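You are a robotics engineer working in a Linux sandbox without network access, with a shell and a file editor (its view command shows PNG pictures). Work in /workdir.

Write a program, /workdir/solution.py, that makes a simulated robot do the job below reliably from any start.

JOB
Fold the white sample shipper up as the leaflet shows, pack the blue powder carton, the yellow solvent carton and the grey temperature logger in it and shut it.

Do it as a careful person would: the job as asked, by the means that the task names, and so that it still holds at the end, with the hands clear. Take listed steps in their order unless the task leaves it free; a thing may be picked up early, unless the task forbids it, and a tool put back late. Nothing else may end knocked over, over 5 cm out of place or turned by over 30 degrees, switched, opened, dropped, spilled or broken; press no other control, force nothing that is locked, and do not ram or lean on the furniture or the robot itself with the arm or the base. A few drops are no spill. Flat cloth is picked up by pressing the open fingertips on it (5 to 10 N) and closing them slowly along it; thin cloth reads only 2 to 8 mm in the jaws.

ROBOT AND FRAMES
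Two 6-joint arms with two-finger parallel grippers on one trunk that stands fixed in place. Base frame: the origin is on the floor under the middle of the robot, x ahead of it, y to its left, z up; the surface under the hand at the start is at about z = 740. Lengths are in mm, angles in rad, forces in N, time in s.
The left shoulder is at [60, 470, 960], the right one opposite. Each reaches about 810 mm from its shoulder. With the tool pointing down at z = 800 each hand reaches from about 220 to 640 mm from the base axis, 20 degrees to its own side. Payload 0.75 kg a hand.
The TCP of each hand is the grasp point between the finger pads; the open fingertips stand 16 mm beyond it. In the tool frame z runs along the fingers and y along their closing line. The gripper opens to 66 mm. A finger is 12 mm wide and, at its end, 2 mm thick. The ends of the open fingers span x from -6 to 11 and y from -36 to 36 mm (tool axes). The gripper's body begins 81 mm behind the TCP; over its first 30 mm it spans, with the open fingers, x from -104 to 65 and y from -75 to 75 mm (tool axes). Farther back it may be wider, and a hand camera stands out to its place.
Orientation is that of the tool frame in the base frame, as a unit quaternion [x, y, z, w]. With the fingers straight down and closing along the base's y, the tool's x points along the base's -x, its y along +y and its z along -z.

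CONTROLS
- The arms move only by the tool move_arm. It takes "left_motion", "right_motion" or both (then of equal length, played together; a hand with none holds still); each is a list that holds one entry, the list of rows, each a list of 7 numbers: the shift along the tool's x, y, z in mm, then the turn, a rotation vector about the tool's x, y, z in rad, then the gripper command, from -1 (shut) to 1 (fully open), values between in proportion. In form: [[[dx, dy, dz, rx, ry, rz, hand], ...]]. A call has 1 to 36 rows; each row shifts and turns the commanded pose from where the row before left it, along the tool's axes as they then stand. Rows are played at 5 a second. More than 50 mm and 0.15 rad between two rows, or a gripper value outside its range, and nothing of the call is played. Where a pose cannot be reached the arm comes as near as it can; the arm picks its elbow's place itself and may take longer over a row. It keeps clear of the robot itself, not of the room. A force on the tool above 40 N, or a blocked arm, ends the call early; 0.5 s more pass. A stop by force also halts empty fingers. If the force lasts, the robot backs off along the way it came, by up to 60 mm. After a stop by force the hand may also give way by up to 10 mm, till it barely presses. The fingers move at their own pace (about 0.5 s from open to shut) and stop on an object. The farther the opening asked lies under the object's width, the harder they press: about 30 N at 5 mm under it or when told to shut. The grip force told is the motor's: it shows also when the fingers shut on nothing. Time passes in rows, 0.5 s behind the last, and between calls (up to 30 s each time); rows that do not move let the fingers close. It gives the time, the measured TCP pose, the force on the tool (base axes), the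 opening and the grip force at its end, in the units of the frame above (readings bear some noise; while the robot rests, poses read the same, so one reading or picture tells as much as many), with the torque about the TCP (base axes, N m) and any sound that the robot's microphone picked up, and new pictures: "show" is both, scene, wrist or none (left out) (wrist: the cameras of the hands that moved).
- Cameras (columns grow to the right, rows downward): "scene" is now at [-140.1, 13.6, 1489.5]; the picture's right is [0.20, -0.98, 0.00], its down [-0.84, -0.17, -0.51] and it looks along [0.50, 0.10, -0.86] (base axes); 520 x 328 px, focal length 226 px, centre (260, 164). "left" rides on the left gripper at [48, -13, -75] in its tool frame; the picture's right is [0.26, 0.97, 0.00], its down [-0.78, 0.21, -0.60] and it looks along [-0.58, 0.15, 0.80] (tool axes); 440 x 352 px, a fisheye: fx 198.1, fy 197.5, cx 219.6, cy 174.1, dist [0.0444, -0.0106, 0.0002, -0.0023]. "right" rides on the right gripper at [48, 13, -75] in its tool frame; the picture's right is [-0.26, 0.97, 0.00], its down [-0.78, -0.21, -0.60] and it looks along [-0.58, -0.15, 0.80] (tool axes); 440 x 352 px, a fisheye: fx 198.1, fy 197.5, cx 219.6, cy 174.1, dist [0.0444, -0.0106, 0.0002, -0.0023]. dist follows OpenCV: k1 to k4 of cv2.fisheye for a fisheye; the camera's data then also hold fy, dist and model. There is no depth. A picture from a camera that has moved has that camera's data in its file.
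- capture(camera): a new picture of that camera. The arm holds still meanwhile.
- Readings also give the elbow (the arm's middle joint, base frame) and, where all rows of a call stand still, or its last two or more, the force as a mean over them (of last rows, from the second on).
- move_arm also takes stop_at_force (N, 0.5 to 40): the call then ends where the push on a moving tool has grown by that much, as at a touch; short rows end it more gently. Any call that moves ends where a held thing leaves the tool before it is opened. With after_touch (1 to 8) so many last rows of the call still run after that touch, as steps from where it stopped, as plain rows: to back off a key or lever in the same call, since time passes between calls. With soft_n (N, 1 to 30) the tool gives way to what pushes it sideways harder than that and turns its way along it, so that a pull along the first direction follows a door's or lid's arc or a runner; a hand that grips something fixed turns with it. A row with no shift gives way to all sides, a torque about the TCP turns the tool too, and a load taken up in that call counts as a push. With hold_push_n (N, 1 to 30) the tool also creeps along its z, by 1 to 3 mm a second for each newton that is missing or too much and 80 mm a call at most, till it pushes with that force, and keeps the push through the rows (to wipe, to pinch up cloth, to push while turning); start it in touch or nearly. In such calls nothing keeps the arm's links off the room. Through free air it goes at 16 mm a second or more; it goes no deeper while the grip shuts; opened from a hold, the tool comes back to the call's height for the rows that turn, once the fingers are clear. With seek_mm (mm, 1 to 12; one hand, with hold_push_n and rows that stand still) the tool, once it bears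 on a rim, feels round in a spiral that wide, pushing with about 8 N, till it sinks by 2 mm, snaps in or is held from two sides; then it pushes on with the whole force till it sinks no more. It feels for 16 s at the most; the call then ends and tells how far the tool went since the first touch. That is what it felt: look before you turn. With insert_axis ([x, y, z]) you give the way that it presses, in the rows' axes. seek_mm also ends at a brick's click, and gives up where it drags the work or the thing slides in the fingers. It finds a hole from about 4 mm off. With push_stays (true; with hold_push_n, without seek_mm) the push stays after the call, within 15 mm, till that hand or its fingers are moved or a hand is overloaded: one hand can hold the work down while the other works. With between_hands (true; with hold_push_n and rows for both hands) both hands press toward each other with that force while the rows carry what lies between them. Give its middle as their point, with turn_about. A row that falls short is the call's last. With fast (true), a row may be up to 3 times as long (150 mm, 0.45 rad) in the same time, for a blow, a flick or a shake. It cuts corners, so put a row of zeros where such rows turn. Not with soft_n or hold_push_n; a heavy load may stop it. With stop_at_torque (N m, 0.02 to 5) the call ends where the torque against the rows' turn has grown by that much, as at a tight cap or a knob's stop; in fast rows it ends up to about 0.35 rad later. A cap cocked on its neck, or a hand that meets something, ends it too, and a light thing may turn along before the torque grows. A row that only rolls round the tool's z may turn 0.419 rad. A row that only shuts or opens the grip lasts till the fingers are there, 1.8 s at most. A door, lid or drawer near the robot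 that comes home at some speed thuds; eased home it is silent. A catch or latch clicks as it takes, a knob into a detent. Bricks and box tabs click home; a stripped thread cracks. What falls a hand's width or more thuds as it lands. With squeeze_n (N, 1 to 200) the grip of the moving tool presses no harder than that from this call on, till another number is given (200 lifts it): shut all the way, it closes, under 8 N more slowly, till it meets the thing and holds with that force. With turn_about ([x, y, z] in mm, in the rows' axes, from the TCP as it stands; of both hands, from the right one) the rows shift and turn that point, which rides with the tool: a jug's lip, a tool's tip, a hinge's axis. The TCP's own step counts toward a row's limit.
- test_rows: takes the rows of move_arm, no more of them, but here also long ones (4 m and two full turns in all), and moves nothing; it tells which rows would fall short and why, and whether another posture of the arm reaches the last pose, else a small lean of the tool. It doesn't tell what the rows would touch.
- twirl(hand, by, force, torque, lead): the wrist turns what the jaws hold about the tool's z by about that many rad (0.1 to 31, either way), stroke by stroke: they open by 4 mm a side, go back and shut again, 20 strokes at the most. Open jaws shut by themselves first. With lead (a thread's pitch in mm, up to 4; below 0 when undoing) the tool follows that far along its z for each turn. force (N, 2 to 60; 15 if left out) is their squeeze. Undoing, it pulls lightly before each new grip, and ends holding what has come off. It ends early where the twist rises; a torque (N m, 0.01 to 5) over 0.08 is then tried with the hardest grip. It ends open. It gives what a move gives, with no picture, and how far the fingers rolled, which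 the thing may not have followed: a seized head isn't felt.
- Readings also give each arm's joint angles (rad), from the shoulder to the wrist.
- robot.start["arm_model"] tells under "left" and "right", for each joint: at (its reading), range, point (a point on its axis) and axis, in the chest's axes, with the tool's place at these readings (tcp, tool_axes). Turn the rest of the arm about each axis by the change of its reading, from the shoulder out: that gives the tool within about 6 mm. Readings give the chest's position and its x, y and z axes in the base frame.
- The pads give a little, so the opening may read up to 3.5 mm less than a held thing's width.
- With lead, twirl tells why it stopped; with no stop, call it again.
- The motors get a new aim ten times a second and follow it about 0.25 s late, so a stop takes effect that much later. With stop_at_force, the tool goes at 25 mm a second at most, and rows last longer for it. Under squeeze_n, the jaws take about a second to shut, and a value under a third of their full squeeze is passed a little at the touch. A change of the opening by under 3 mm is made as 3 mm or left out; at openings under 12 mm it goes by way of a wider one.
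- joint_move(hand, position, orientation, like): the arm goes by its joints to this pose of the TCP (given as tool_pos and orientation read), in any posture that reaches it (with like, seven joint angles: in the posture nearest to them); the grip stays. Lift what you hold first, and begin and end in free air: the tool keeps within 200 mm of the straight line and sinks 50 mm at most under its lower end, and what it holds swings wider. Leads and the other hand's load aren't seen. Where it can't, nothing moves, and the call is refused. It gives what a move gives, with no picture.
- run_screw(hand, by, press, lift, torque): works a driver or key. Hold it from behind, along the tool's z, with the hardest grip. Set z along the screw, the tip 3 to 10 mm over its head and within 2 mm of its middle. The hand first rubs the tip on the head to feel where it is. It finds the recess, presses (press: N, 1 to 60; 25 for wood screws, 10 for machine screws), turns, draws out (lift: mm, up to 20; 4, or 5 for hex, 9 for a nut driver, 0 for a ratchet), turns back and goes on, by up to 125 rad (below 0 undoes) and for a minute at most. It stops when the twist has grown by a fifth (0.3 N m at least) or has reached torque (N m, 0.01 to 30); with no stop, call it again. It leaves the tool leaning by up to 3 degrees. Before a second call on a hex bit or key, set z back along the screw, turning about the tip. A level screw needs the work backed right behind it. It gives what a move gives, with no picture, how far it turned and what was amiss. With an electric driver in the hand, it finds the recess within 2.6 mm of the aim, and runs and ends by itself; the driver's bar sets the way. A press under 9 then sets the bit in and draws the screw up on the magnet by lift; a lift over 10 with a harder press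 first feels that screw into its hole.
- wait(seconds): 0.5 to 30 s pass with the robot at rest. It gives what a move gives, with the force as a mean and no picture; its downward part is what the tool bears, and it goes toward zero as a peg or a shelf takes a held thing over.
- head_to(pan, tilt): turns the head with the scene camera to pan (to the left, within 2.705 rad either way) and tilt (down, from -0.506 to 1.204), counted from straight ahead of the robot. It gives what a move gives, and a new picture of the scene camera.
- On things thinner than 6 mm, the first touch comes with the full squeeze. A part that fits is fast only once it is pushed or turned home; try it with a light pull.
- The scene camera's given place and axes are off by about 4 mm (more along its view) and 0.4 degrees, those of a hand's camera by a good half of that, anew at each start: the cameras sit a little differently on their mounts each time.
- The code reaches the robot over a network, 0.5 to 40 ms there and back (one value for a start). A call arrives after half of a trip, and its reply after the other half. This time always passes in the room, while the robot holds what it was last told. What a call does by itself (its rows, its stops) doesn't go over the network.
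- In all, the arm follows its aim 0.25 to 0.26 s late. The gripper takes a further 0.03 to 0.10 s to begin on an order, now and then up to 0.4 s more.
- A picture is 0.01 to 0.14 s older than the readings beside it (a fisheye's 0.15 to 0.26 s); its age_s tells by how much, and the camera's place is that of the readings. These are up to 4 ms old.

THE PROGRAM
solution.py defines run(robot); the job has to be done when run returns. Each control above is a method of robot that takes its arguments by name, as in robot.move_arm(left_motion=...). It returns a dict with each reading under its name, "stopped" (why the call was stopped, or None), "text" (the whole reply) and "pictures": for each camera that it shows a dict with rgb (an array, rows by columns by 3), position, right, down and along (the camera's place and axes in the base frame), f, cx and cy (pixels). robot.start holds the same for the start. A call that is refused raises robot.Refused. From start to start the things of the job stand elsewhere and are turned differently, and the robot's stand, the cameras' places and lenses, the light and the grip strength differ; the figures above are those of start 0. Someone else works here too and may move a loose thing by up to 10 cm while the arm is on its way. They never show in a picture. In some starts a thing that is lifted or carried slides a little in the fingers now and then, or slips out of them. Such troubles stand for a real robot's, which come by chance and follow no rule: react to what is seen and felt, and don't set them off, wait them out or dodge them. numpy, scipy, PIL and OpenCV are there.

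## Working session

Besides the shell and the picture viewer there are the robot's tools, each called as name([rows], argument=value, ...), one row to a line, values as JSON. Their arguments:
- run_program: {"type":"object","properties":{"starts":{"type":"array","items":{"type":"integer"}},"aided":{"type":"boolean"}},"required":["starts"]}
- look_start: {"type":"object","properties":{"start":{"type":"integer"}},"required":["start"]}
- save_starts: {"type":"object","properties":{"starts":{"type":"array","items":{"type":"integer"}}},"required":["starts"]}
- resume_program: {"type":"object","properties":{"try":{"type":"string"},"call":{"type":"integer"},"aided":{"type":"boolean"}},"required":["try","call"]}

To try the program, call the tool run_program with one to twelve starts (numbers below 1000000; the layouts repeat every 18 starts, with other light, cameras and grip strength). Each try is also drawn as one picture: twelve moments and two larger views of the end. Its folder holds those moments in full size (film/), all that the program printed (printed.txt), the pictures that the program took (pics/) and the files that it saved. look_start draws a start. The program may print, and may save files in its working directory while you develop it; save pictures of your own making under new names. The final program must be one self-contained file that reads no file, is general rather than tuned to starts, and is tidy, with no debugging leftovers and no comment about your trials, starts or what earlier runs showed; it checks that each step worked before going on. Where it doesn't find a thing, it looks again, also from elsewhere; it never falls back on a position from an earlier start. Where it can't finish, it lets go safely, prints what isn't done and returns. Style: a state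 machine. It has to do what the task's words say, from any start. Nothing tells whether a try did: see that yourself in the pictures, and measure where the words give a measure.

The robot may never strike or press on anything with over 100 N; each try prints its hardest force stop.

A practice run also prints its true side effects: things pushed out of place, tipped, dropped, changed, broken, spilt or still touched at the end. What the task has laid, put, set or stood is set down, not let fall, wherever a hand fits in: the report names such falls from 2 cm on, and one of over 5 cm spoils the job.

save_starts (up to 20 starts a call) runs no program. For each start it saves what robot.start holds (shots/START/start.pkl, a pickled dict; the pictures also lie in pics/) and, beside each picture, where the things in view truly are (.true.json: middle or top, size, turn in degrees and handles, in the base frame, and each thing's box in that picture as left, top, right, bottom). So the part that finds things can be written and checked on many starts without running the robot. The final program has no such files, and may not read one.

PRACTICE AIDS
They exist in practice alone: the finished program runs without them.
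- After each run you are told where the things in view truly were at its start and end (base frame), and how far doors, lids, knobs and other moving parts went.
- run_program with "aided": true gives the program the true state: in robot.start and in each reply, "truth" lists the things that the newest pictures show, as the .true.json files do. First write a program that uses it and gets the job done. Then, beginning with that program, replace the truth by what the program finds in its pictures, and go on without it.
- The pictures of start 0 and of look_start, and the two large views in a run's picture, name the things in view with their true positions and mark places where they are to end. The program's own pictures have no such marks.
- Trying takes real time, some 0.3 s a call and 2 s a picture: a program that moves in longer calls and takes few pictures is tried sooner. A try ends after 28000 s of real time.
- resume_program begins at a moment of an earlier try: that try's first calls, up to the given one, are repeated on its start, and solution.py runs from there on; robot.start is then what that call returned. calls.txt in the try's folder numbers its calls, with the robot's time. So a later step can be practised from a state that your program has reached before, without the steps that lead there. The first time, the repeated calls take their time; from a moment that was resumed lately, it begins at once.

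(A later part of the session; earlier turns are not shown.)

```bash
cd /workdir && cat src/ops.py src/ops2.py e13.py e15.py e12.py e14.py
```

```text
def hold(x,A,p,head,lean,n=20,area=None):
    H=lambda z:x.P([*p,z],head,lean)
    x.go(A.path().grip(0).swing(H(75)).line(H(15)).line(H(3),6).press([0,0,-n]),show='scene',tag='hold')
def leave(x,A,p,head,lean=(0,0),up=60):
    x.go(A.path().press([0,0,0],2).by([0,0,up]).swing(x.P(p,head,lean)),tag='leave')
class Edge:
    def __init__(s,x,A,o,d,L,k,turn,side,lean=8,sq=4):
        s.x,s.A,s.L,s.k,s.turn,s.sq=x,A,L,k,turn,sq
        s.o=np.array([*o,0.]);s.d=np.array([*d,0.]);s.up=np.array([0,0,1.]);t=np.cross(s.up,s.d)
        s.head=np.degrees(np.arctan2(d[1],d[0]))+90*turn;s.lean=(s.d*lean+t*side)[:2]
    def at(s,u,z,w=46): return s.x.P(s.o+s.d*u+s.up*z,s.head,s.lean,y=w/2*s.turn)
    def F(s,a,r,z=0,w=46): return s.at(r*np.cos(rad(a)),z+r*np.sin(rad(a)),w)
    def f(s,a,n,m): return s.x.V(-n*(s.d*np.cos(rad(a))+s.up*np.sin(rad(a)))+m*(-s.d*np.sin(rad(a))+s.up*np.cos(rad(a))))
    def T(s,a,r): return s.k*min(1,a/8)/r*1000
    def strut(s,a): return s.x.V(-2*s.sq*s.d+s.up*s.T(a,s.L)*max(0,1-a/40))
    def tip(s):
        p,R=s.x.pose(s.A.side);v=rz(rad(s.x.yaw)).T@(p+R@[5,s.turn*s.x.last[s.A.side+'_width']/2,16]-s.x.o)-s.o
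        return np.array([v@s.d,v[2]])
    def bite(s,first,tag):
        x,A,L=s.x,s.A,s.L;p=A.path().grip(46)
        if first: p.swing(s.at(L+6,70))
        x.go(p.line(s.at(L+6,12)).line(s.at(L+6,0),4).press([0,0,-2],2),squeeze_n=200)
        s.o[2]+=s.tip()[1];print('table',s.o[2])
        p=A.path().grip(0).line(s.at(L+1,0),2,force=s.f(0,2*s.sq,-2.5)).pause(2)
        x.go(p,show='both',squeeze_n=s.sq,tag=tag+' bite');print('tip',s.tip())
    def lift(s,top=45,hold=8):
        x,A,L=s.x,s.A,s.L;p=A.path().ease([0,0,1],3)
        for a in np.array([1,3,7,13,21,30,38,45])*top/45: p.line(s.F(a,L),force=s.strut(a))
        x.go(p.pause(hold),show='both',tag='lift');print('tip',s.tip(),np.hypot(*s.tip()))
        x.go(A.path().grip(66).press([0,0,0],2).line(s.F(top,L,0,46)).line(s.at(L+4,L*np.sin(rad(top))*.6)),squeeze_n=200,show='both')
    def stand(s,gap=6):
        x,A,L=s.x,s.A,s.L;w=x.last[A.side+'_width']-1 if x.last[A.side+'_width']<60 else 44;u=min(s.tip()[0],L+2)
        a0=np.degrees(gap/L);p=A.path().grip(w).line(s.at(u,0,w),force=s.f(0,4,-1)).ease([0,0,1],2)
        for a in (a0+2,a0+6,22,30,38,46,54,62,70,78): p.line(s.F(a,u-1,-gap,w),force=s.f(a,4*max(0,1-a/50),s.T(a,L)))
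        x.go(p,show='both',tag='stand',squeeze_n=200)
    def over(s,name,top,hold=8,w=20):
        x,A,L=s.x,s.A,s.L;r=L-10
        G=lambda a:s.F(a,r,1.5-1.5*np.cos(rad(a)),w)
        p=A.path().grip(w).line(s.F(84,r,0,w),6)
        for a in np.linspace(90,top,int((top-84)/7)): p.line(G(a),force=s.f(a,0,s.T(a,r)))
        x.go(p,show='both',exp={name:top},squeeze_n=200,tag='over')
        x.wait(hold);x.look()
        p=A.path()
        for a in np.linspace(top,.6*top-20,6): p.line(G(a),force=s.f(a,0,s.T(a,r)*max(0,a-.6*top)/(.4*top)))
        x.go(p.by([0,0,40]),show='both',exp={name:.6*top})
def crease(x,A,name,o,d,L,k,turn,side,top,**kw):
    E=Edge(x,A,o,d,L,k,turn,side,**kw)
    E.bite(True,name);E.lift();E.bite(False,name);E.stand();E.over(name,top)
def ear(x,A,name,s,e,flip,top,r=34,z=25,side=85):
    S=name[0]+'S'
    def G(b,a=side,up=0):
        o,Q=frames({S:a,name:b})[name];zt=np.array([-s,0,0.]);xt=np.array([0,e*flip,0.])
        R=rz(rad(x.yaw))@Q@np.array([xt,np.cross(zt,xt),zt]).T
        return x.W(o+Q@[s*(86.5+z+up),e*(55.7+r),CARD/2])-R@TIP,R
    x.go(A.path().grip(30).swing(G(0,up=45)).line(G(0),12).grip(0,4),show='both',tag=name,squeeze_n=200)
    p=A.path()
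    for b in np.linspace(0,top,25)[1:]: p.line(G(b))
    x.go(p,show='both',exp={name:top,S:side})
    x.wait(8);x.look()
    p=A.path()
    for b in np.linspace(top,.6*top-5,12): p.line(G(b))
    x.go(p.grip(20,3).line(G(b,up=45)),show='both',exp={name:.6*top})
def roll(x,A,turn,px=10,steps=True):
    E=Edge(x,A,(px,-59),(0,-1),90.9,.12,turn,0,lean=8,sq=4)
    E.bite(True,'FW');E.lift(32,10)
    def G(y,z,w,lean=0): return x.P([px,y,z],E.head,(0,-lean),y=-(w/2)*turn)
    F=lambda a,r,lean,w=0:G(-59-r*np.cos(rad(a))-4,1+r*np.sin(rad(a)),w,lean)
    x.go(A.path().grip(0).line(G(-170,20,0,15)).line(G(-160,2,0,15),10).line(G(-148,2,0,15),5),show='both',tag='under')
    p=A.path()
    for a in (3,7,12,18,25,32,40,48,56,64,72,80,88):
        k=np.clip((a-40)/48,0,1);w=0 if a<60 else (a-50)*1.2
        p.grip(w).line(F(a,86-7*min(1,a/40),15*(1-k),w),force=E.f(a,1.5*(1-k),1.5))
        if steps and a in(25,56): x.go(p,show='both',tag=a,exp={'FW':a+5});p=A.path()
    x.go(p,show='both',tag='up',exp={'FW':90})
    p=A.path().grip(66)
    for a in (0,15,30,45,60,75,90):
        n=np.array([-np.cos(rad(a)),np.sin(rad(a))]);y,z=np.array([-58,44.4])+35*np.array([np.sin(rad(a)),np.cos(rad(a))])+1.5*n+[-2*(1-a/90),0]
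        p.line(G(y,z,66),force=x.V([0,*(-3*n)]))
        if steps and a==45: x.go(p,show='both',tag=a,exp={'WT':a});p=A.path()
    x.go(p,show='both',tag='over',exp={'WT':90})
    seat(x,A,turn,px)
def seat(x,A,turn,px):
    def G(y,z,w,lean=0): return x.P([px,y,z],-90+90*turn,(0,-lean),y=-(w/2)*turn)
    p=A.path()
    for a in (10,20,30,40,50):
        n=np.array([np.sin(rad(a)),np.cos(rad(a))]);y,z=np.array([-52.5,44.4])+36*np.array([np.cos(rad(a)),-np.sin(rad(a))])+1.5*n
        w=min(66,y-np.interp(a,[0,30,50],[-88,-90,-74]));p.grip(w).line(G(y,z,w),force=x.V([0,*(-5*n)]))
    x.go(p,show='both',tag=a,exp={'IW':a})
    x.go(A.path().grip(38).line(G(-28,10,38),3,force=x.V([0,-2,-4])).pause(2),show='both',tag='down',exp={'IW':60})
    x.go(A.path().grip(30).line(G(-32,10,30),force=[0,0,0]).grip(0).line(G(-50.7,10,9.7),2).pause(4),show='both',tag='click',exp={'IW':90});print(x.last[A.side+'_finger_force'])
    x.go(A.path().ease([0,0,-1],2).pause(2),show='both',tag='light',squeeze_n=8);print(x.last[A.side+'_finger_force'])
    for n in (8,16,24):
        x.go(A.path().line(G(-50.7,10-n/4,9.7),1,force=[0,0,-n]).pause(3),show='both',tag=n)
    x.go(A.path().grip(30,3).press([0,0,0],2).by([0,0,60]),show='both',squeeze_n=200)
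def grab_wall(x,A,head=0,px=0,lean=(0,0)):
    G=lambda z:x.P([px,-55.6,z],head,lean)
    x.go(A.path().grip(34).swing(G(80)).line(G(20),12).grip(0,4),squeeze_n=200,show='both',tag='grab')
    return lambda:G(20)
def shift(x,A,G,o,yaw):
    x.o=np.array([*o,740.]);x.yaw=yaw
    x.go(A.path().line(G(),10),show='both',tag='shift')
def wing(x,A,name,o,d,L,k,turn,side,top,**kw):
    E=Edge(x,A,o,d,L,k,turn,side,**kw)
    E.bite(True,name);E.lift();E.bite(False,name);E.stand();E.over(name,top)
def bframe(x,name,ang,tilt=0):
    Q=rx(rad(tilt));e=np.array([0,-60.45,0]);Rb=rz(rad(x.yaw));p,R=frames(ang)[name]
    return x.o+Rb@(e+Q@(p-e)),Rb@Q@R
def pinch(x,name,pt,way,flip,ang,back=0,tilt=0):
    p,R=bframe(x,name,ang,tilt);z=np.array([np.cos(rad(way)),np.sin(rad(way)),0]);y=np.array([0,0,flip*1.]);T=R@np.array([np.cross(y,z),y,z]).T
    return p+R@([*pt,CARD/2]-back*z)-T@TIP,T
def wall(x,z=20,tilt=0):
    px,lean=x.ang.get('px',0),x.ang.get('lean',0);p,R=bframe(x,'base',{},tilt);T=R@grasp(180,(lean,0));return p+R@[px,-55.6,z]-T@TIP,T
def take_wall(x,A,px=0,lean=0):
    x.ang.update(px=px,lean=lean);p=A.path()
    if A.width<10 and p.pose[0][2]<790: p.grip(30,3).by([0,0,60])
    x.go(p.grip(36).swing(wall(x,80)).line(wall(x),12).grip(0,4),squeeze_n=200,show='both',tag='grab')
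def move_box(x,A,o,yaw):
    x.o=np.array([*o,740.]);x.yaw=yaw;x.go(A.path().line(wall(x),10),show='both',tag='shift')
def twist(x,A,name,pt,way,flip,ang,top,w=30,back=45,start=True,hold=8):
    G=lambda b,bk=0:pinch(x,name,pt,way,flip,{**ang,name:b},bk)
    if start: x.go(A.path().grip(w).swing(G(0,back)).line(G(0),12).grip(0,4),show='both',tag=name,squeeze_n=200)
    p=A.path()
    for b in np.linspace(0,top,int(top/6))[1:]: p.line(G(b))
    x.go(p,show='both',exp={**ang,name:top})
    x.wait(hold);x.look()
    p=A.path()
    for b in np.linspace(top,.6*top-3,12): p.line(G(b))
    x.go(p.grip(20,3).line(G(b,back)),show='both',exp={name:.6*top})
def raise_lid(x,L,R,name,pt,way,flip,tilt=22):
    G=lambda a,t,bk=0:pinch(x,name,pt,way,flip,{'BW':a},bk,t)
    p=R.path()
    for t in np.linspace(0,tilt,8): p.line(wall(x,tilt=t))
    x.go(p,show='both',tag='tilt')
    x.go(L.path().grip(56).swing(G(0,tilt,50)).line(G(0,tilt),12),show='both',tag='at wing')
    x.go(L.path().grip(0,5),show='both')
    p,q=L.path(),R.path()
    for k in np.linspace(0,1,16)[1:]: t=tilt*max(0,1-2*k);p.add(L.solve(G(90*k,t)));q.add(R.solve(wall(x,tilt=t)))
    x.go(p,q,show='both',tag='raised',exp={'BW':90});x.wait(6)
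    p=L.path()
    for a in np.linspace(90,52,8): p.line(G(a,0))
    x.go(p,show='both',exp={'BW':52})
def pack(x,A,t,px):
    c=np.array(t['centre']);h0=t['yaw']+180*round((-120-t['yaw'])/180);zt=10 if c[2]>752 else 4
    def G(z): R=grasp(h0); return np.array([*c[:2],740+z])-R@TIP,R
    x.go(A.path().grip(60).swing(G(90)).line(G(zt),15).pause(1).grip(0,4).line(G(90)),tag='pick')
    w=x.last['right_width'] if 20<x.last['right_width']<40 else 32
    x.go(A.path().swing(x.P((px,0,90),-90)).line(x.P((px,0,zt+3),-90),12).pause(1).grip(w+7,3).line(x.P((px,0,90),-90)),show='both',tag='put')
def shut(x,L,R,s=48):
    def on(name,y,ang,out=0):
        p,Q=frames(ang)[name];return p+Q@[0,y,-out]
    stop=lambda d,z=46:x.P((0,-55.6-d,z),180,(0,-52),y=-2)
    x.go(R.path().grip(0).swing(stop(10,90)).line(stop(0,56)).line(stop(0),4).press([0,0,-20]),tag='rim',show='both')
    def V(bw,lid,lean,w,out=0): return x.P(on('LID',102.2+s,dict(BW=bw,LID=lid),out),180,(0,lean),y=-w/2-2)
    x.go(L.path().grip(0).swing(x.P((0,290,150),180,(0,60))).line(x.P((0,230,85),180,(0,69))).line(V(39,0,69,0,2),12),show='both',tag='behind')
    p=L.path()
    for k in np.linspace(0,1,9)[1:]: p.line(V(39+51*k,10*k,69-24*k,0))
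    x.go(p,show='both',tag='upright',exp=dict(BW=90,LID=8))
    p=L.path()
    for lid in (16,22,28,34,40,45,50,55,58):
        w=np.interp(lid,(10,40),(0,55));p.grip(w).line(V(90,lid,np.interp(lid,(10,40),(45,40)),w),force=x.V([0,-3*np.cos(rad(lid)),-3*np.sin(rad(lid))]))
        if lid in(34,45): x.go(p,show='both',tag=lid,exp=dict(LID=lid));p=L.path()
    x.go(p,show='both',tag='wings in',exp=dict(LID=58))
    x.go(R.path().press([0,0,0],2).line(stop(8,52),4).line(stop(40,56)),show='both',tag='off rim')
    x.go(L.path().line(V(90,65,40,55),2,force=[0,0,-3]).pause(2),show='both',tag='relax')
    F=lambda lid,fl,out=0:x.P(on('FL',210.2+21,dict(BW=90,LID=lid,FL=fl),out),180,(0,-42),y=2)
    x.go(R.path().line(F(65,50,14)).line(F(65,58),5),show='both',tag='at flap')
    p=R.path()
    for fl in np.linspace(58,112,9)[1:]: p.line(F(65,fl),force=x.V([0,5,0]))
    x.go(p,show='both',tag='flap in',exp=dict(FL=112))
    p,q=L.path(),R.path()
    for lid in np.linspace(65,76,6)[1:]: p.add(L.solve(V(90,lid,40,55)));q.add(R.solve(F(lid,112-(lid-65)*.6)))
    x.go(p,q,show='both',tag='down',exp=dict(LID=76,FL=105))
    x.go(R.path().press([0,0,0],2).by(x.V([0,-20,12]),7),show='both',tag='let flap go')
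    x.go(R.path().line(x.P((0,-50,100),180,(0,-20))).line(x.P((0,-35,75),180,(0,-20))).line(x.P((0,-38,47),180,(0,-20)),5,force=[0,0,-8]).pause(4),show='both',tag='home',exp=dict(LID=90,FL=90))
    x.go(L.path().press([0,0,0],1).by(x.V([0,20,30])).by([0,60,60]));x.look()
    x.go(R.path().press([0,0,0],2).by([0,0,30],10).by([0,-80,60]),show='both');x.wait(10);x.look()
def run(robot):
    x=X(robot,'034_start2/s77.pkl');L,R=x.L,x.R;x.ang.update(LFE=90)
    x.go(L.path().swing(x.P((-130,140,130),140,(0,0))))
    take_wall(x,R,35,5);move_box(x,R,(372,-32),32)
    twist(x,L,'LBE',(-111.5,86),0,1,{'LS':89},152)
    x.go(L.path().swing(x.P((30,200,120),90,(0,10))))
    take_wall(x,R,-55,-20)
    twist(x,L,'RBE',(111.5,86),180,-1,{'RS':89},152)
    x.go(L.path().swing(x.P((90,300,160),180,(0,30))))
    take_wall(x,R);move_box(x,R,(385,10),32)
    raise_lid(x,L,R,'RW',(109,181),-118,-1)
    twist(x,L,'RW',(109,181),-118,-1,{'BW':52},152,start=False)
    x.go(L.path().by([0,0,40]).swing(pinch(x,'LID',(0,300),-90,-1,{'BW':60})))
    move_box(x,R,(395,0),-42)
    twist(x,L,'LW',(-109,181),-62,-1,{'BW':52},152,w=56)
    twist(x,L,'FL',(-45,232),-49,-1,{'BW':46},103,w=50)
def turn(x,A,pt,head,w,d,n,about,rock=0):
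    o0,y0=x.o.copy(),x.yaw;c=x.W([*about,0])
    def G(k,z=2.9,roll=0):
        x.yaw=y0+d*k;x.o=c-x.V([*about,0]);p,R=x.P([*pt,z],head);return p,R@rx(rad(roll))
    p=A.path().grip(w).swing(G(0,50)).line(G(0,10)).line(G(0),4).press([0,0,-n]).pause(1)
    x.go(p,tag='pressed');print(x.last[A.side+'_wrist_torque'])
    p=A.path();m=int(abs(d)/3)
    for i in range(1,m+1): p.line(G(i/m,roll=rock*np.sin(i*np.pi/2)))
    x.go(p.pause(1).press([0,0,0],2).by([0,0,40]),tag='turned');want=x.o.copy(),x.yaw;x.look();print('   wanted',*want,'got %.0f of %.0f'%(x.yaw-y0,d))
def run(robot):
    x=X(robot,'016_start2/s10.pkl');L,R=x.L,x.R
    turn(x,L,(0,40),180,66,40,10,(0,40))
    turn(x,L,(0,40),180,66,-40,25,(0,40))
    turn(x,L,(0,80),90,66,40,20,(0,80))
    turn(x,L,(0,80),90,66,-40,20,(0,80),rock=.7)
    turn(x,L,(-108,0),180,66,-40,15,(0,40))
    turn(x,L,(-100,165),180,50,40,15,(0,40))
def run(robot):
    x=X(robot,'033_start2/s67.pkl');L,R=x.L,x.R;A=R
    x.go(A.path().by([0,0,1],force=[0,0,-5]).pause(1),show='both')
    x.go(A.path().grip(30,3).press([0,0,0],2).by([0,0,60]),show='both',squeeze_n=200)
    x.go(L.path().press([0,0,0],2).by([0,0,60]).swing(x.P((0,130,100),90,(0,20))),show='both')
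    G=lambda z:x.P([0,-55.6,z],0)
    x.go(A.path().grip(0).line(G(55)).line(G(47),3),show='both')
    for n in (6,12,20):
        x.go(A.path().line(G(47-n/8),force=[0,0,-n]).pause(3),show='both',tag=n)
    x.go(A.path().press([0,0,0],2).by([0,0,50]),show='both')
    x.wait(10);x.look()
def run(robot):
    x=X(robot,'036_start2/s130.pkl');L,R=x.L,x.R
    shut(x,L,R)
```

```bash
cd /workdir && cat clear.py fast.py plan.py tv.py t3.py t6.py; cat dry.py
```

```text
import numpy as np,itertools
from scipy.spatial import ConvexHull
def cub(x,y,z): return np.array(list(itertools.product(x,y,z)),float)
def parts(w):
    P={}
    for s in (1,-1):
        a=w/2; P['f%+d'%s]=np.vstack([cub((0,10),(s*a,s*(a+2)),(16,)),cub((-26,28),(s*a,s*(a+28)),(-55,)),cub((-22,20),(s*(a+4),s*(a+26)),(-80,))])
    P['rail']=cub((-18,15),(-75,75),(-103,-80));P['motor']=cub((-35,22),(-28,28),(-215,-95));P['d405']=cub((-104,-35),(-22,22),(-142,-97));P['eye']=cub((15,64),(-24,24),(-96,-70))
    return P
def dist(A,B):
    # signed distance of convex sets (lower bound from face normals of the Minkowski difference)
    D=(A[:,None]-B[None]).reshape(-1,3); return ConvexHull(D,qhull_options='QJ').equations[:,3].max()
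def hand(pose,w): return {k:v@pose[1].T+pose[0] for k,v in parts(w).items()}
def gap(H1,H2):
    best=(999,'','')
    for k,a in H1.items():
        for l,b in H2.items():
            if max((a.min(0)-b.max(0)).max(),(b.min(0)-a.max(0)).max())>min(best[0],60): continue
            best=min(best,(round(dist(a,b),1),k,l))
    return best
def solids(PANELS,frames,ang,o,Rb):
    F=frames(ang);S={}
    for n,(_,_,_,poly) in PANELS.items():
        p,R=F[n]; v=np.array([(x,y,z) for x,y in poly for z in (0,2.9)]); S[n]=(v@R.T+p)@Rb.T+o
    return S
"""fast approximate clearances and a search for the holding hand's pose"""
import numpy as np,itertools
from scipy.spatial import ConvexHull
from clear import parts
def body(V,step=12):
    H=ConvexHull(V);E=np.unique(H.equations.round(4),axis=0);pts=[V]
    for i,j in itertools.combinations(range(len(V)),2):
        on=(abs(E[:,:3]@V[i]+E[:,3])<.05)&(abs(E[:,:3]@V[j]+E[:,3])<.05)
        if on.sum()>=2:
            n=int(np.linalg.norm(V[i]-V[j])/step)+1;pts.append(V[i]+(V[j]-V[i])*np.arange(1,n)[:,None]/n)
    return E,np.vstack(pts)
_c={}
def handmodel(w):
    w=int(round(w/4)*4)
    if w not in _c:
        B=[body(v) for v in parts(w).values()];_c[w]=([b[0] for b in B],np.vstack([b[1] for b in B]))
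    return _c[w]
def sd(planes,P): return min((P@E[:,:3].T+E[:,3]).max(1).min() for E in planes)
def cloud(poses): return np.vstack([handmodel(w)[1]@R.T+p for (p,R),w in poses])
def thin(P,g=4): return P[np.unique((P/g).round(),axis=0,return_index=True)[1]]
def search(score,lo,hi,n=1500,seed=0):
    rng=np.random.default_rng(seed);lo,hi=np.array(lo,float),np.array(hi,float)
    C=sorted(((score(v),tuple(v)) for v in lo+(hi-lo)*rng.random((n,len(lo)))),reverse=True)[:4];out=[]
    for s,v in C:
        v=np.array(v)
        for k in range(250):
            u=np.clip(v+(hi-lo)*rng.normal(size=len(lo))*.06*(1-k/270),lo,hi);t=score(u)
            if t>s:s,v=t,u
        out.append((round(s,1),v.round()))
    return sorted(out,key=lambda t:-t[0])
"""margins of two-hand poses around the box, and a search over their parameters"""
import sys;sys.path.insert(0,'/workdir/src')
from kin import *
exec(open('/workdir/src/box.py').read())
from fast import *
rad=np.radians;TIP=np.array([5,0,16.])
np.set_printoptions(precision=1,suppress=True,linewidth=200,legacy='1.25')
class B:
    def __init__(s,x,y,yaw,tilt=0,**ang):
        s.ang=ang;Q=rx(rad(tilt));e=np.array([0,-60.45,0]);s.R=rz(rad(yaw))@Q;s.p=np.array([x,y,740.])+rz(rad(yaw))@(e-Q@e);s.F=frames(ang)
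    def fr(s,n): p,R=s.F[n];return s.p+s.R@p,s.R@R
    def pinch(s,n,pt,way,flip,back=0):
        p,R=s.fr(n);z=np.array([np.cos(rad(way)),np.sin(rad(way)),0]);y=np.array([0,0,flip*1.]);T=R@np.array([np.cross(y,z),y,z]).T
        return p+R@([*pt,CARD/2]-back*z)-T@TIP,T
    def P(s,p,head,lean=(0,0),y=0):
        R=s.R@Rot.from_rotvec(rad([-lean[1],lean[0],0])).as_matrix()@rz(rad(head))@np.diag([1.,-1,-1]);return s.p+s.R@np.array(p,float)-R@[5,y,16],R
    def pts(s,skip=()):
        out=[]
        for n in PANELS:
            if n in skip: continue
            p,R=s.fr(n);out.append(PP[n]@R.T+p)
        return np.vstack(out)
def edgepts(poly):
    P=np.array(poly,float);return np.array([[*(a+(b-a)*k),1.45] for a,b in zip(P,np.roll(P,-1,0)) for k in np.arange(0,1,1/np.ceil(np.linalg.norm(b-a)/9))])
PP={n:edgepts(v[3]) for n,v in PANELS.items()}
def arm_margins(h,pose,w):
    p,R=pose;wr=p-R[:,2]*199.7;d=np.linalg.norm(wr-[60,-470*SIGN[h],960]);q=ik(h,p,R)
    if q is None: return {h[0]+'reach':598-d},None
    Q=handmodel(w)[1]@R.T+p;far=(Q-p)@R[:,2]<-50
    t=dict(reach=598-d,q2=(1.2-q[1])*200,near=d-220,q5=min(q[4]-.12,2.15-q[4])*200,q6=(3.05-abs(q[5]))*150,q4=(3.05-abs(q[3]))*150,low=Q[far,2].min()-740,plate=np.maximum(Q[:,0]-190,Q[:,2]-835).min(),
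      leaf=np.maximum(600-Q[:,0],10-Q[:,1]).min()+20)
    return {h[0]+k:v for k,v in t.items()},q
def margins(states):
    """states: list of (box, {hand:(pose,width,skip)})"""
    out={};prev={}
    def put(k,v): out[k]=min(out.get(k,999),v)
    for b,H in states:
        for h,(pose,w,skip) in H.items():
            t,q=arm_margins(h,pose,w)
            for k,v in t.items(): put(k,v)
            if q is not None:
                if h in prev and abs(q-prev[h]).max()>2.5: put(h[0]+'flip',-50)
                prev[h]=q
            if skip is not None: put(h[0]+'box',25+4*sd(handmodel(w)[0],(b.pts(skip)-pose[0])@pose[1]))
        if len(H)==2:
            (a,wa,_),(c,wc,_)=H.values();put('hands',sd(handmodel(wa)[0],(handmodel(wc)[1]@c[1].T+c[0]-a[0])@a[1]))
    return out
def best(f,lo,hi,n=300,pen=lambda v:0,show=2):
    res=search(lambda v:min(margins(f(v)).values())-pen(v),lo,hi,n)
    for s,v in res[:show]: print(s,v,{k:round(u) for k,u in sorted(margins(f(v)).items(),key=lambda t:t[1])[:6]})
    return res[0]
import json,pickle,time,sys
exec(open('fin/a_geo.py').read());exec(open('fin/b_vis.py').read())
np.set_printoptions(precision=2,suppress=True,linewidth=200,legacy='1.25')
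def loadpic(path):
    c=json.load(open(path+'.json'));c['rgb']=cv2.imread(path+'.png')[:,:,::-1].copy();return c
def truth(n): return {t['name']:t for t in json.load(open(f'shots/{n}/pics/000_scene.true.json'))['things']}
def draw(view,body=None,k=2,masks=False):
    im=view.rgb.copy()
    if masks: im=np.stack([view.card*255,view.table*160+view.yellow*255,view.blue*255+view.table*100],-1).clip(0,255)
    im=cv2.resize(im.astype(np.uint8),None,fx=k,fy=k,interpolation=cv2.INTER_CUBIC)
    if body:
        o=Outline(view,body)
        if len(o.points):
            off,f=o.find_edges(view,2)
            for p,g in zip(o.pixels,f): cv2.circle(im,tuple(((p+.5)*k).astype(int)),1,(255,0,255) if g else (255,160,0),-1)
    return im[:,:,::-1]
def sheet(ims,n,name='tmp/a.png'):
    h=max(i.shape[0] for i in ims);w=max(i.shape[1] for i in ims)
    ims=[np.pad(i,((0,h-i.shape[0]),(0,w-i.shape[1]),(0,0))) for i in ims]
    while len(ims)%n: ims.append(ims[0]*0)
    cv2.imwrite(name,np.vstack([np.hstack(ims[i:i+n]) for i in range(0,len(ims),n)]))
exec(open('tv.py').read())
st,LOG=pickle.load(open('runs/003_start2/log.pkl','rb'))
pics={h:[r['pictures'][h] for hh,_,_,r in LOG if hh==h and h in r.get('pictures',{})] for h in SIGN}
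def align(view,b):
    s,x,y,yaw=search(view,b,b['yaw']+np.arange(-8,9,2),grid(48,4))[0]
    D=b.pose@on_table(x,y,yaw).inverse()
    view.jitter=np.r_[D@view.pose.p-view.pose.p,0,0,b['yaw']-yaw]
    return s
def cal(idx,verbose=False):
    E=Eyes(st);v=E.view('scene',st['pictures']['scene']);b=Body('shipper',SHIPPER,CARD);b.expect(dict(x=431,y=125,yaw=-23),20);E.fit(b,[v])
    views=[v]
    for h in SIGN:
        for i in idx:
            w=E.view(h,pics[h][i]);s=align(w,b);views.append(w)
    b.expect({k:b[k] for k in('x','y','yaw')},20)
    t0=time.time();r=E.fit(b,views,(14,10,6,3,2,2),learn=True)
    print(len(r),'rms %.3f'%r.std(),'box',np.array([b['x'],b['y'],b['yaw']]),'%.1fs'%(time.time()-t0))
    if verbose:
        print(E.errors.reshape(3,13));print(np.sqrt(np.diag(E.cov)).reshape(3,13));print('jitter',np.array([v.jitter for v in views]).std(0))
    out=[]
    for h,p in (('left',(400,50,760)),('right',(400,-50,760))):
        q=inverse(h,Pose(p,ry(180)));out.append(b.pose.inverse()@forward(h,q+E.joint_offsets(h)).p)
    print('   tips',*out);return E,b,views
for mix in (.5,):
    EDGE_MIX=mix;E,b,views=cal(range(16),True)
    pickle.dump((E.errors,E.cov),open(f'tmp/cal2_{mix}.pkl','wb'))
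EDGE_MIX=.5
for k in range(4): cal(range(k,16,4))
sheet([draw(v,b,1) for v in views[1:7]+views[17:23]],4)
exec(open('tv.py').read())
NAMES={'logger':'grey temperature logger','blue carton':'blue powder carton','yellow carton':'yellow solvent carton'}
ims=[]
for n in range(18):
    st=pickle.load(open(f'shots/{n}/start.pkl','rb'));E=Eyes(st);v=E.view('scene',st['pictures']['scene']);T=truth(n);t=T['white sample shipper']
    b=Body('shipper',SHIPPER,CARD);b.expect(dict(x=t['centre'][0],y=t['centre'][1],yaw=t['yaw']),20);E.fit(b,[v]);tb=Table(v,b);t0=time.time()
    off=np.array([b['x'],b['y']])-t['centre'][:2];out=[];its=[]
    for k,nm in NAMES.items():
        it=make_item(k);ok=find_item(v,it,tb,[b]);its.append(it);sh=match_item(v,it,6) if ok else 0
        out.append(f"{ok} {sh:.2f} {np.array([*(np.array([it['x'],it['y']])-T[nm]['centre'][:2]-off),wrap(it['yaw']-T[nm]['yaw'],180)]).round()}")
    ys=[y for y in range(-150,-600,-4) if tb.margin((420,y))>0]
    print(n,'front',tb.front,'right',ys[-1],'back',[round(tb.room(np.array([[0,y,0.]])),0) for y in(-100,0,50,100,200,300)],*out,'%.1f'%(time.time()-t0))
    im=v.from_above(v.rgb).astype(np.uint8).copy()
    cv2.polylines(im,[map_pixels(tb.edge[:,0]).astype(np.int32)],True,(255,0,0))
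    for p in map_pixels(tb.foot).astype(int): im[p[1],p[0]]=(255,0,255)
    ims.append(im[::-1,::-1,::-1])
sheet(ims,4)
"""dry run of solution.py against a fake robot: prints reach errors and hand-hand clearances"""
import sys,numpy as np,pickle,json,os
from clear import *
src=open('/workdir/solution.py').read();G={};exec(src,G);Rot=G['Rot'];os.chdir('/workdir/tmp')
class Fake:
    def __init__(s,state):
        s.start=pickle.load(open('/workdir/shots/2/start.pkl','rb'));s.start['truth']=json.load(open('/workdir/shots/2/pics/000_scene.true.json'))['things']
        s.pose={}
        if state: s.start['truth']=[]
    def __getattr__(s,n): return lambda **k:dict(stopped=None,text='',truth=s.start['truth'] if n=='head_to' else [])
X=G['X'];SEG=[];_hold=G['hold']
def hold(x,A,p,head,lean,n=20,area=None,**k):
    _hold(x,A,p,head,lean,n,**k);SEG.append(dict(h=A.side,poses=[],S=[],area=area,o=x.o.copy(),yaw=x.yaw,x=x))
G['hold']=hold
def go(s,*paths,tag='',exp={},**kw):
    s.ang.update(exp);S=solids(G['PANELS'],G['frames'],s.ang,s.o,G['rz'](np.radians(s.yaw)));S={k:v for k,v in S.items() if v[:,2].max()>746}
    n=max(len(p.steps) for p in paths);best=(999,);low=999;q5=9;q3=9;back=999;dq=0
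    for p in paths:p.pause(n-len(p.steps))
    for k in range(n):
        for p in paths:
            q,w,f,_=p.steps[k];dq=max(dq,abs(q-p.arm.q).max());p.arm.q,p.arm.width,p.arm.force=q,w,f
        H={h:hand(G['fk'](h,a.q),a.width) for h,a in s.arms.items()}
        best=min(best,gap(H['left'],H['right']))
        if SEG:
            for p in paths:
                if p.arm.side!=SEG[-1]['h'] and tag!='leave': SEG[-1]['poses'].append((G['fk'](p.arm.side,p.arm.q),p.arm.width));SEG[-1]['S']+=list(S.values()) if k==0 else []
        for p in paths:
            h=H[p.arm.side];low=min(low,min(v[:,2].min()-740 for kk,v in h.items() if kk[0]!='f'));q5=min(q5,p.arm.q[4]);q3=min(q3,p.arm.q[2]);back=min(back,min(v[:,0].min() for v in h.values()))
    s.calls+=1;print(s.calls,tag,[p.arm.side[0] for p in paths],n,'hands',best,'low %.0f xmin %.0f q3 %.2f q5 %.2f dq %.2f'%(low,back,q3,q5,dq),'q6',[round(p.arm.q[5],1) for p in paths],[(h[0],*gap(H[h],S)) for h in H if gap(H[h],S)[0]<15])
def sync(s,h,pose):
    a=s.arms[h];a.cmd=pose;a.q=a.solve(pose);s.calls+=1
X.pose=lambda s,h:G['fk'](h,s.arms[h].q);X.go=go;X.sync=sync;X.save=lambda s:None;X.look=lambda s,*a,**k:s.call('capture')
np.set_printoptions(legacy='1.25')
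G['run'](Fake("X(robot,'" in src))

from fast import *
for g in SEG:
    if not g['area'] or not g['poses']: continue
    W=thin(cloud(g['poses']));Sx=thin(np.vstack([body(v,6)[1] for v in g['S']]));Sx=Sx[Sx[:,2]>747];x=g['x'];x.o,x.yaw=g['o'],g['yaw'];pl,pts=handmodel(0)
    def score(v,show=False):
        p,R=x.P([v[0],v[1],3],v[2],v[3:]);q=G['ik'](g['h'],p,R)
        if q is None: return -999
        w=p-R[:,2]*199.7-[60,-470*G['SIGN'][g['h']],960];Q=pts@R.T+p
        t=dict(hand=sd(pl,(W-p)@R),box=2*sd(pl,(Sx-p)@R) if len(Sx) else 99,reach=598-np.linalg.norm(w),q5=(q[4]-.1)*200,q6=(3.05-abs(q[5]))*150,low=sd(pl[2:],(np.array([[a,b,743] for a in np.arange(-150,151,20)+p[0] for b in np.arange(-150,151,20)+p[1]])-p)@R),plate=Q[:,0].min()-185)
        if show: print({k:round(u) for k,u in t.items()})
        return min(t.values())-.25*np.hypot(*v[3:])
    a=g['area'];res=search(score,[a[0],a[2],-180,-40,-40],[a[1],a[3],180,40,40],600)
    print('holder',g['h'],*res[:3]);score(res[0][1],True)
```

```bash
cd /workdir && for f in e7 e8 e9 e10 e11; do echo "## $f"; cat $f.py; done; ls runs; cut -c1-230 runs/025_start2/printed.txt | head -40; cut -c1-230 runs/033_start2/printed.txt | head -40
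```

```text
## e7
def run(robot):
    x=X(robot,'020_start2/s11.pkl');L,R=x.L,x.R
    crease(x,L,'LS',(-86.5,25),(-1,0),43.5,.1,1,-5,136)
    leave(x,R,(130,-60,80),-90,(0,-15))
    hold(x,L,(-25,35),180,(-8,25))
    crease(x,R,'RS',(86.5,-35),(1,0),43.5,.1,-1,-14,136)
    ear(x,R,'RFE',1,-1,-90,(0,-8))
## e8
def run(robot):
    x=X(robot,'020_start2/s11.pkl');L,R=x.L,x.R
    A=L;o=np.array([-86.5,25,0]);d=np.array([-1.,0,0]);up=np.array([0,0,1.]);t=np.cross(up,d);Ln=43.5;w=46
    for lean,side,push,T in ((10,-5,5,2.3),(10,0,8,0)):
        F=lambda a,r,z=0:x.P(o+d*r*np.cos(rad(a))+up*(z+r*np.sin(rad(a))),270,(d*lean+t*side)[:2],y=w/2)
        f=lambda a,n,m:x.V(-n*(d*np.cos(rad(a))+up*np.sin(rad(a)))+m*(-d*np.sin(rad(a))+up*np.cos(rad(a))))
        x.go(A.path().grip(w).swing(F(0,Ln+8,70)).line(F(0,Ln+8,12)).line(F(0,Ln+8),5).press([0,0,-2],2).line(F(0,Ln),3).press(f(0,push,-1)),tag=(lean,side,push,T),show='both')
        x.go(A.path().press(f(0,push,0),3),show='both')
        for a in (1,2,3,4,6,8,11,14,18,22):
            x.go(A.path().line(F(a,Ln),force=f(a,push,T*min(1,a/8))),show='both',tag=(a,A.slip[:3].round(1)))
        x.play(A.path().press([0,0,0],1).line(F(22,Ln+10),5))
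## e9
def run(robot):
    x=X(robot,'020_start2/s11.pkl');L,R=x.L,x.R
    A=L;o=np.array([-86.5,25,0]);d=np.array([-1.,0,0]);up=np.array([0,0,1.]);t=np.cross(up,d);Ln=43.5;w=46
    for lean,side,sq,push,top in ((8,-5,2,3,14),(8,-5,4,6,45)):
        F=lambda a,r,z=0:x.P(o+d*r*np.cos(rad(a))+up*(z+r*np.sin(rad(a))),270,(d*lean+t*side)[:2],y=w/2)
        f=lambda a,n,m:x.V(-n*(d*np.cos(rad(a))+up*np.sin(rad(a)))+m*(-d*np.sin(rad(a))+up*np.cos(rad(a))))
        x.go(A.path().grip(60).swing(F(0,Ln,40)).line(F(0,Ln,12)).line(F(0,Ln,1),5).press([0,0,-2],2),tag=(lean,side,sq),show='both')
        x.go(A.path().grip(0).press(f(0,push,-1),6),show='both',squeeze_n=sq);print(x.last['left_finger_force'])
        p=A.path()
        for a in (1,2,4,7,10,14): p.line(F(a,Ln),force=f(a,push,2.3*min(1,a/8)))
        x.go(p,show='both')
        if top>14:
            p=A.path()
            for a in range(20,top+1,5): p.line(F(a,Ln),force=f(a,push,2.3*min(1,a/8)))
            x.go(p,show='both')
            x.go(A.path().pause(15),show='both')
        x.go(A.path().grip(66).press([0,0,0],4).by([0,0,20]),squeeze_n=200,show='both')
## e10
def run(robot):
    x=X(robot,'025_start2/s35.pkl');L,R=x.L,x.R
    leave(x,L,(0,130,80),90,(0,20))
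    hold(x,L,(0,130),90,(0,20))
    ear(x,R,'RFE',1,-1,1,145)
    ear(x,R,'LFE',-1,-1,1,145)
## e11
def run(robot):
    x=X(robot,'028_start2/s50.pkl');L,R=x.L,x.R
    roll(x,R,1)
002_start0
003_start2
004_start2
005_start2
006_start2
007_start2
008_start2
009_start2
010_start13
010_start2
011_start13
012_start2
013_start2
014_start2
015_start2
016_start2
017_start2
018_start2
019_start2
020_start2
021_start2
022_start2
023_start2
024_start2
025_start2
026_start2
027_start2
028_start2
029_start2
030_start2
031_start2
032_start2
033_start2
034_start2
035_start2
036_start2
037_start2
038_start2
12   l err[ 0.5  0.1 -0.5] F[-1.  1.  8.] w61.8 
13 LS bite  l err[ 2.8  1.4 -0.6] F[-11.   5.   7.] w50.0 | [410. -14.] -21.0  
14 lift  l err[-1.2  4.2 -7.7] F[-11.   2.  -4.] w47.7 | [412. -15.] -22.0  LS=33
15   l err[ 1.6 -0.9 -1.4] F[10. -7. -5.] w65.9 | [412. -15.] -22.0  LS=11
16   l err[ 2.1 -1.1 -0. ] F[-3.  2.  8.] w61.8 
17 LS bite  l err[ 4.1  2.6 -1.2] F[-12.   5.   7.] w48.8 | [412. -15.] -22.0  LS=11
18 stand  l err[0.6 1.  1.1] F[-19.  10.   5.] w48.8 | [413. -15.] -22.0  LS=49
19 over  l err[-2.4  0.2 -2. ] F[-17.   8.   5.] w21.1 | [413. -15.] -22.0  LFE=-1 LS=135 LBE=-1
21  | [413. -15.] -22.0  LFE=-4 LS=136 LBE=-4
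22   l err[-0.5  1.6 -1. ] F[-2.  0. -6.] w20.4 | [413. -15.] -22.0  LFE=-1 LS=80 LBE=-1
23 leave  r err[-1.3 -0.3 -0.6] F[ -9. -15.  -0.] w0.0 
24 hold  l err[ 0.9  1.8 -1. ] F[ 8. -3. 21.] w0.0 | [412. -16.] -23.0  LFE=-1 LS=80 LBE=-1
25   r err[-1.2 -0.5  3.3] F[ 2. -1. 13.] w61.4 
26 RS bite  r err[1.5 0.3 2.2] F[10.  0.  7.] w48.8 | [412. -16.] -23.0  LFE=-1 LS=80 LBE=-1
27 lift  r err[ 2.3 -8.3 -8.7] F[17.  9. -5.] w46.6 | [407. -17.] -25.0  LFE=-1 LS=80 LBE=-1 RS=26
28   r err[-1.6 -0.5 -0.6] F[-10. -15.   2.] w65.9 | [407. -17.] -25.0  LFE=-1 LS=80 LBE=-1 RS=8
29   r err[-1.4  0.6  3.1] F[ 5.  7. 12.] w61.0 
30 RS bite  r err[-0.6  0.5  2.3] F[ 7. -5.  8.] w48.8 | [407. -17.] -25.0  LFE=-1 LS=80 LBE=-1 RS=8
31 stand  r err[ 4.8 -3.6  1.7] F[15. 13. -4.] w48.5 | [404. -18.] -27.0  LFE=-1 LS=80 LBE=-1 RS=35
32 over  r err[-0.7  1.1  4.4] F[5. 7. 3.] w20.0 | [404. -18.] -27.0  LFE=-1 LS=80 LBE=-1 RFE=-2 RS=136 RBE=-2
34  | [404. -18.] -27.0  LFE=-1 LS=80 LBE=-1 RFE=-3 RS=136 RBE=-3
35   r err[0.5 0.3 2.1] F[-1. -0. -6.] w19.6 | [404. -18.] -27.0  LFE=-1 LS=80 LBE=-1 RFE=-1 RS=80 RBE=-1
36 RFE  r err[ 5.5 -2.5  2. ] F[ -3. -16.   4.] w26.3 | [404. -17.] -27.0  LFE=-1 LS=80 IW=1 LBE=-1 BW=1 RFE=-1 RS=134 RBE=-1
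37   r err[ 4.6 -1.9  1.2] F[ -4. -16.   4.] w16.3 | [404. -17.] -27.0  LFE=-1 LS=80 IW=1 LBE=-1 BW=1 RFE=-1 RS=125 RBE=-1
39  | [404. -17.] -27.0  LFE=-1 LS=80 IW=1 LBE=-1 BW=1 RFE=-1 RS=124 RBE=-1
40   r err[1.9 0.7 1.7] F[ 1.  0. -5.] w34.4 | [402. -18.] -28.0  LFE=-1 LS=80 IW=1 LBE=-1 RS=81 RBE=-1
61 50  r err[-0.1 -3.2  0.2] F[ -4. -12.   6.] w46.2 | [413. -13.] -24.0  LFE=86 LS=89 FW=87 WT=89 IW=53 LBE=-1 RFE=89 RS=89 RBE=-1
62 down  r err[-0.1 -1.9 -1. ] F[ -3. -11.   5.] w38.5 | [412. -14.] -24.0  LFE=86 LS=89 FW=87 WT=88 IW=54 LBE=-1 RFE=89 RS=89 RBE=-1
63 click  r err[ 2.9 -0.2 -1.2] F[ 6. 18. -1.] w8.1 | [414. -12.] -23.0  LFE=86 LS=88 FW=90 WT=70 IW=110 LBE=-1 BW=1 RFE=90 RS=88 RBE=-1
33.1
64 light  r err[ 2.8 -0.2 -1.7] F[ 3. 10.  4.] w8.9 | [414. -13.] -23.0  LFE=86 LS=88 FW=90 WT=70 IW=110 LBE=-1 BW=1 RFE=90 RS=88 RBE=-1
9.0
65 8  r err[ 0.4 -2.2 -0. ] F[ -5. -14.   8.] w8.9 | [414. -13.] -23.0  LFE=86 LS=88 FW=90 WT=71 IW=110 LBE=-1 BW=1 RFE=90 RS=88 RBE=-1
66 16  r err[ 0.6 -2.2  0.8] F[-3. -9. 14.] w8.9 | [414. -13.] -23.0  LFE=86 LS=88 FW=90 WT=74 IW=106 LBE=-1 BW=1 RFE=90 RS=88 RBE=-1
67 24  r err[ 0.7 -2.  -0.4] F[-1. -0. 22.] w8.9 | [414. -13.] -23.0  LFE=86 LS=88 FW=90 WT=76 IW=104 LBE=-1 BW=1 RFE=90 RS=88 RBE=-1
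Traceback (most recent call last):
  File "solution.py", line 292, in run
    seat(x,R,1,10)
    ~~~~^^^^^^^^^^
  File "solution.py", line 289, in seat
    x.go(A.path().grip(30,3).press([0,0,0],2).by([0,0,60]),show='both',squeeze_n=200)
    ~~~~^^^^^^^^^^^^^^^^^^^^^^^^^^^^^^^^^^^^^^^^^^^^^^^^^^^^^^^^^^^^^^^^^^^^^^^^^^^^^
  File "solution.py", line 173, in go
    r=s.play(*paths,**kw)
  File "solution.py", line 118, in play
    if r['stopped'] or 'out of reach' in r['text']: raise Stopped(r['text'])
                                                    ^^^^^^^^^^^^^^^^^^^^^^^^
<run_path>.Stopped: time_s: 196.4
left_tool_pos: [392.2, 44.3, 759.0]
left_orientation: [0.83, 0.491, -0.157, 0.215]
left_contact_force: [-1.6, 4.5, 23.0]
left_wrist_torque: [0.09, -0.08, 0.03]
left_width: 0.0
left_finger_force: 22.4
left_joint angles: [0.759, 0.766, 0.0, 1.553, 0.773, 0.614, -1.911]
left_elbow: [242.2, 297.1, 1134.9]
right_tool_pos: [395.8, -63.7, 757.8]
right_orientation: [0.982, -0.191, 0.006, -0.007]
right_contact_force: [-2.1, -2.1, 0.6]
right_wrist_torque: [-0.06, 0.07, 0.01]
right_width: 30.0
right_finger_force: 0.0
```

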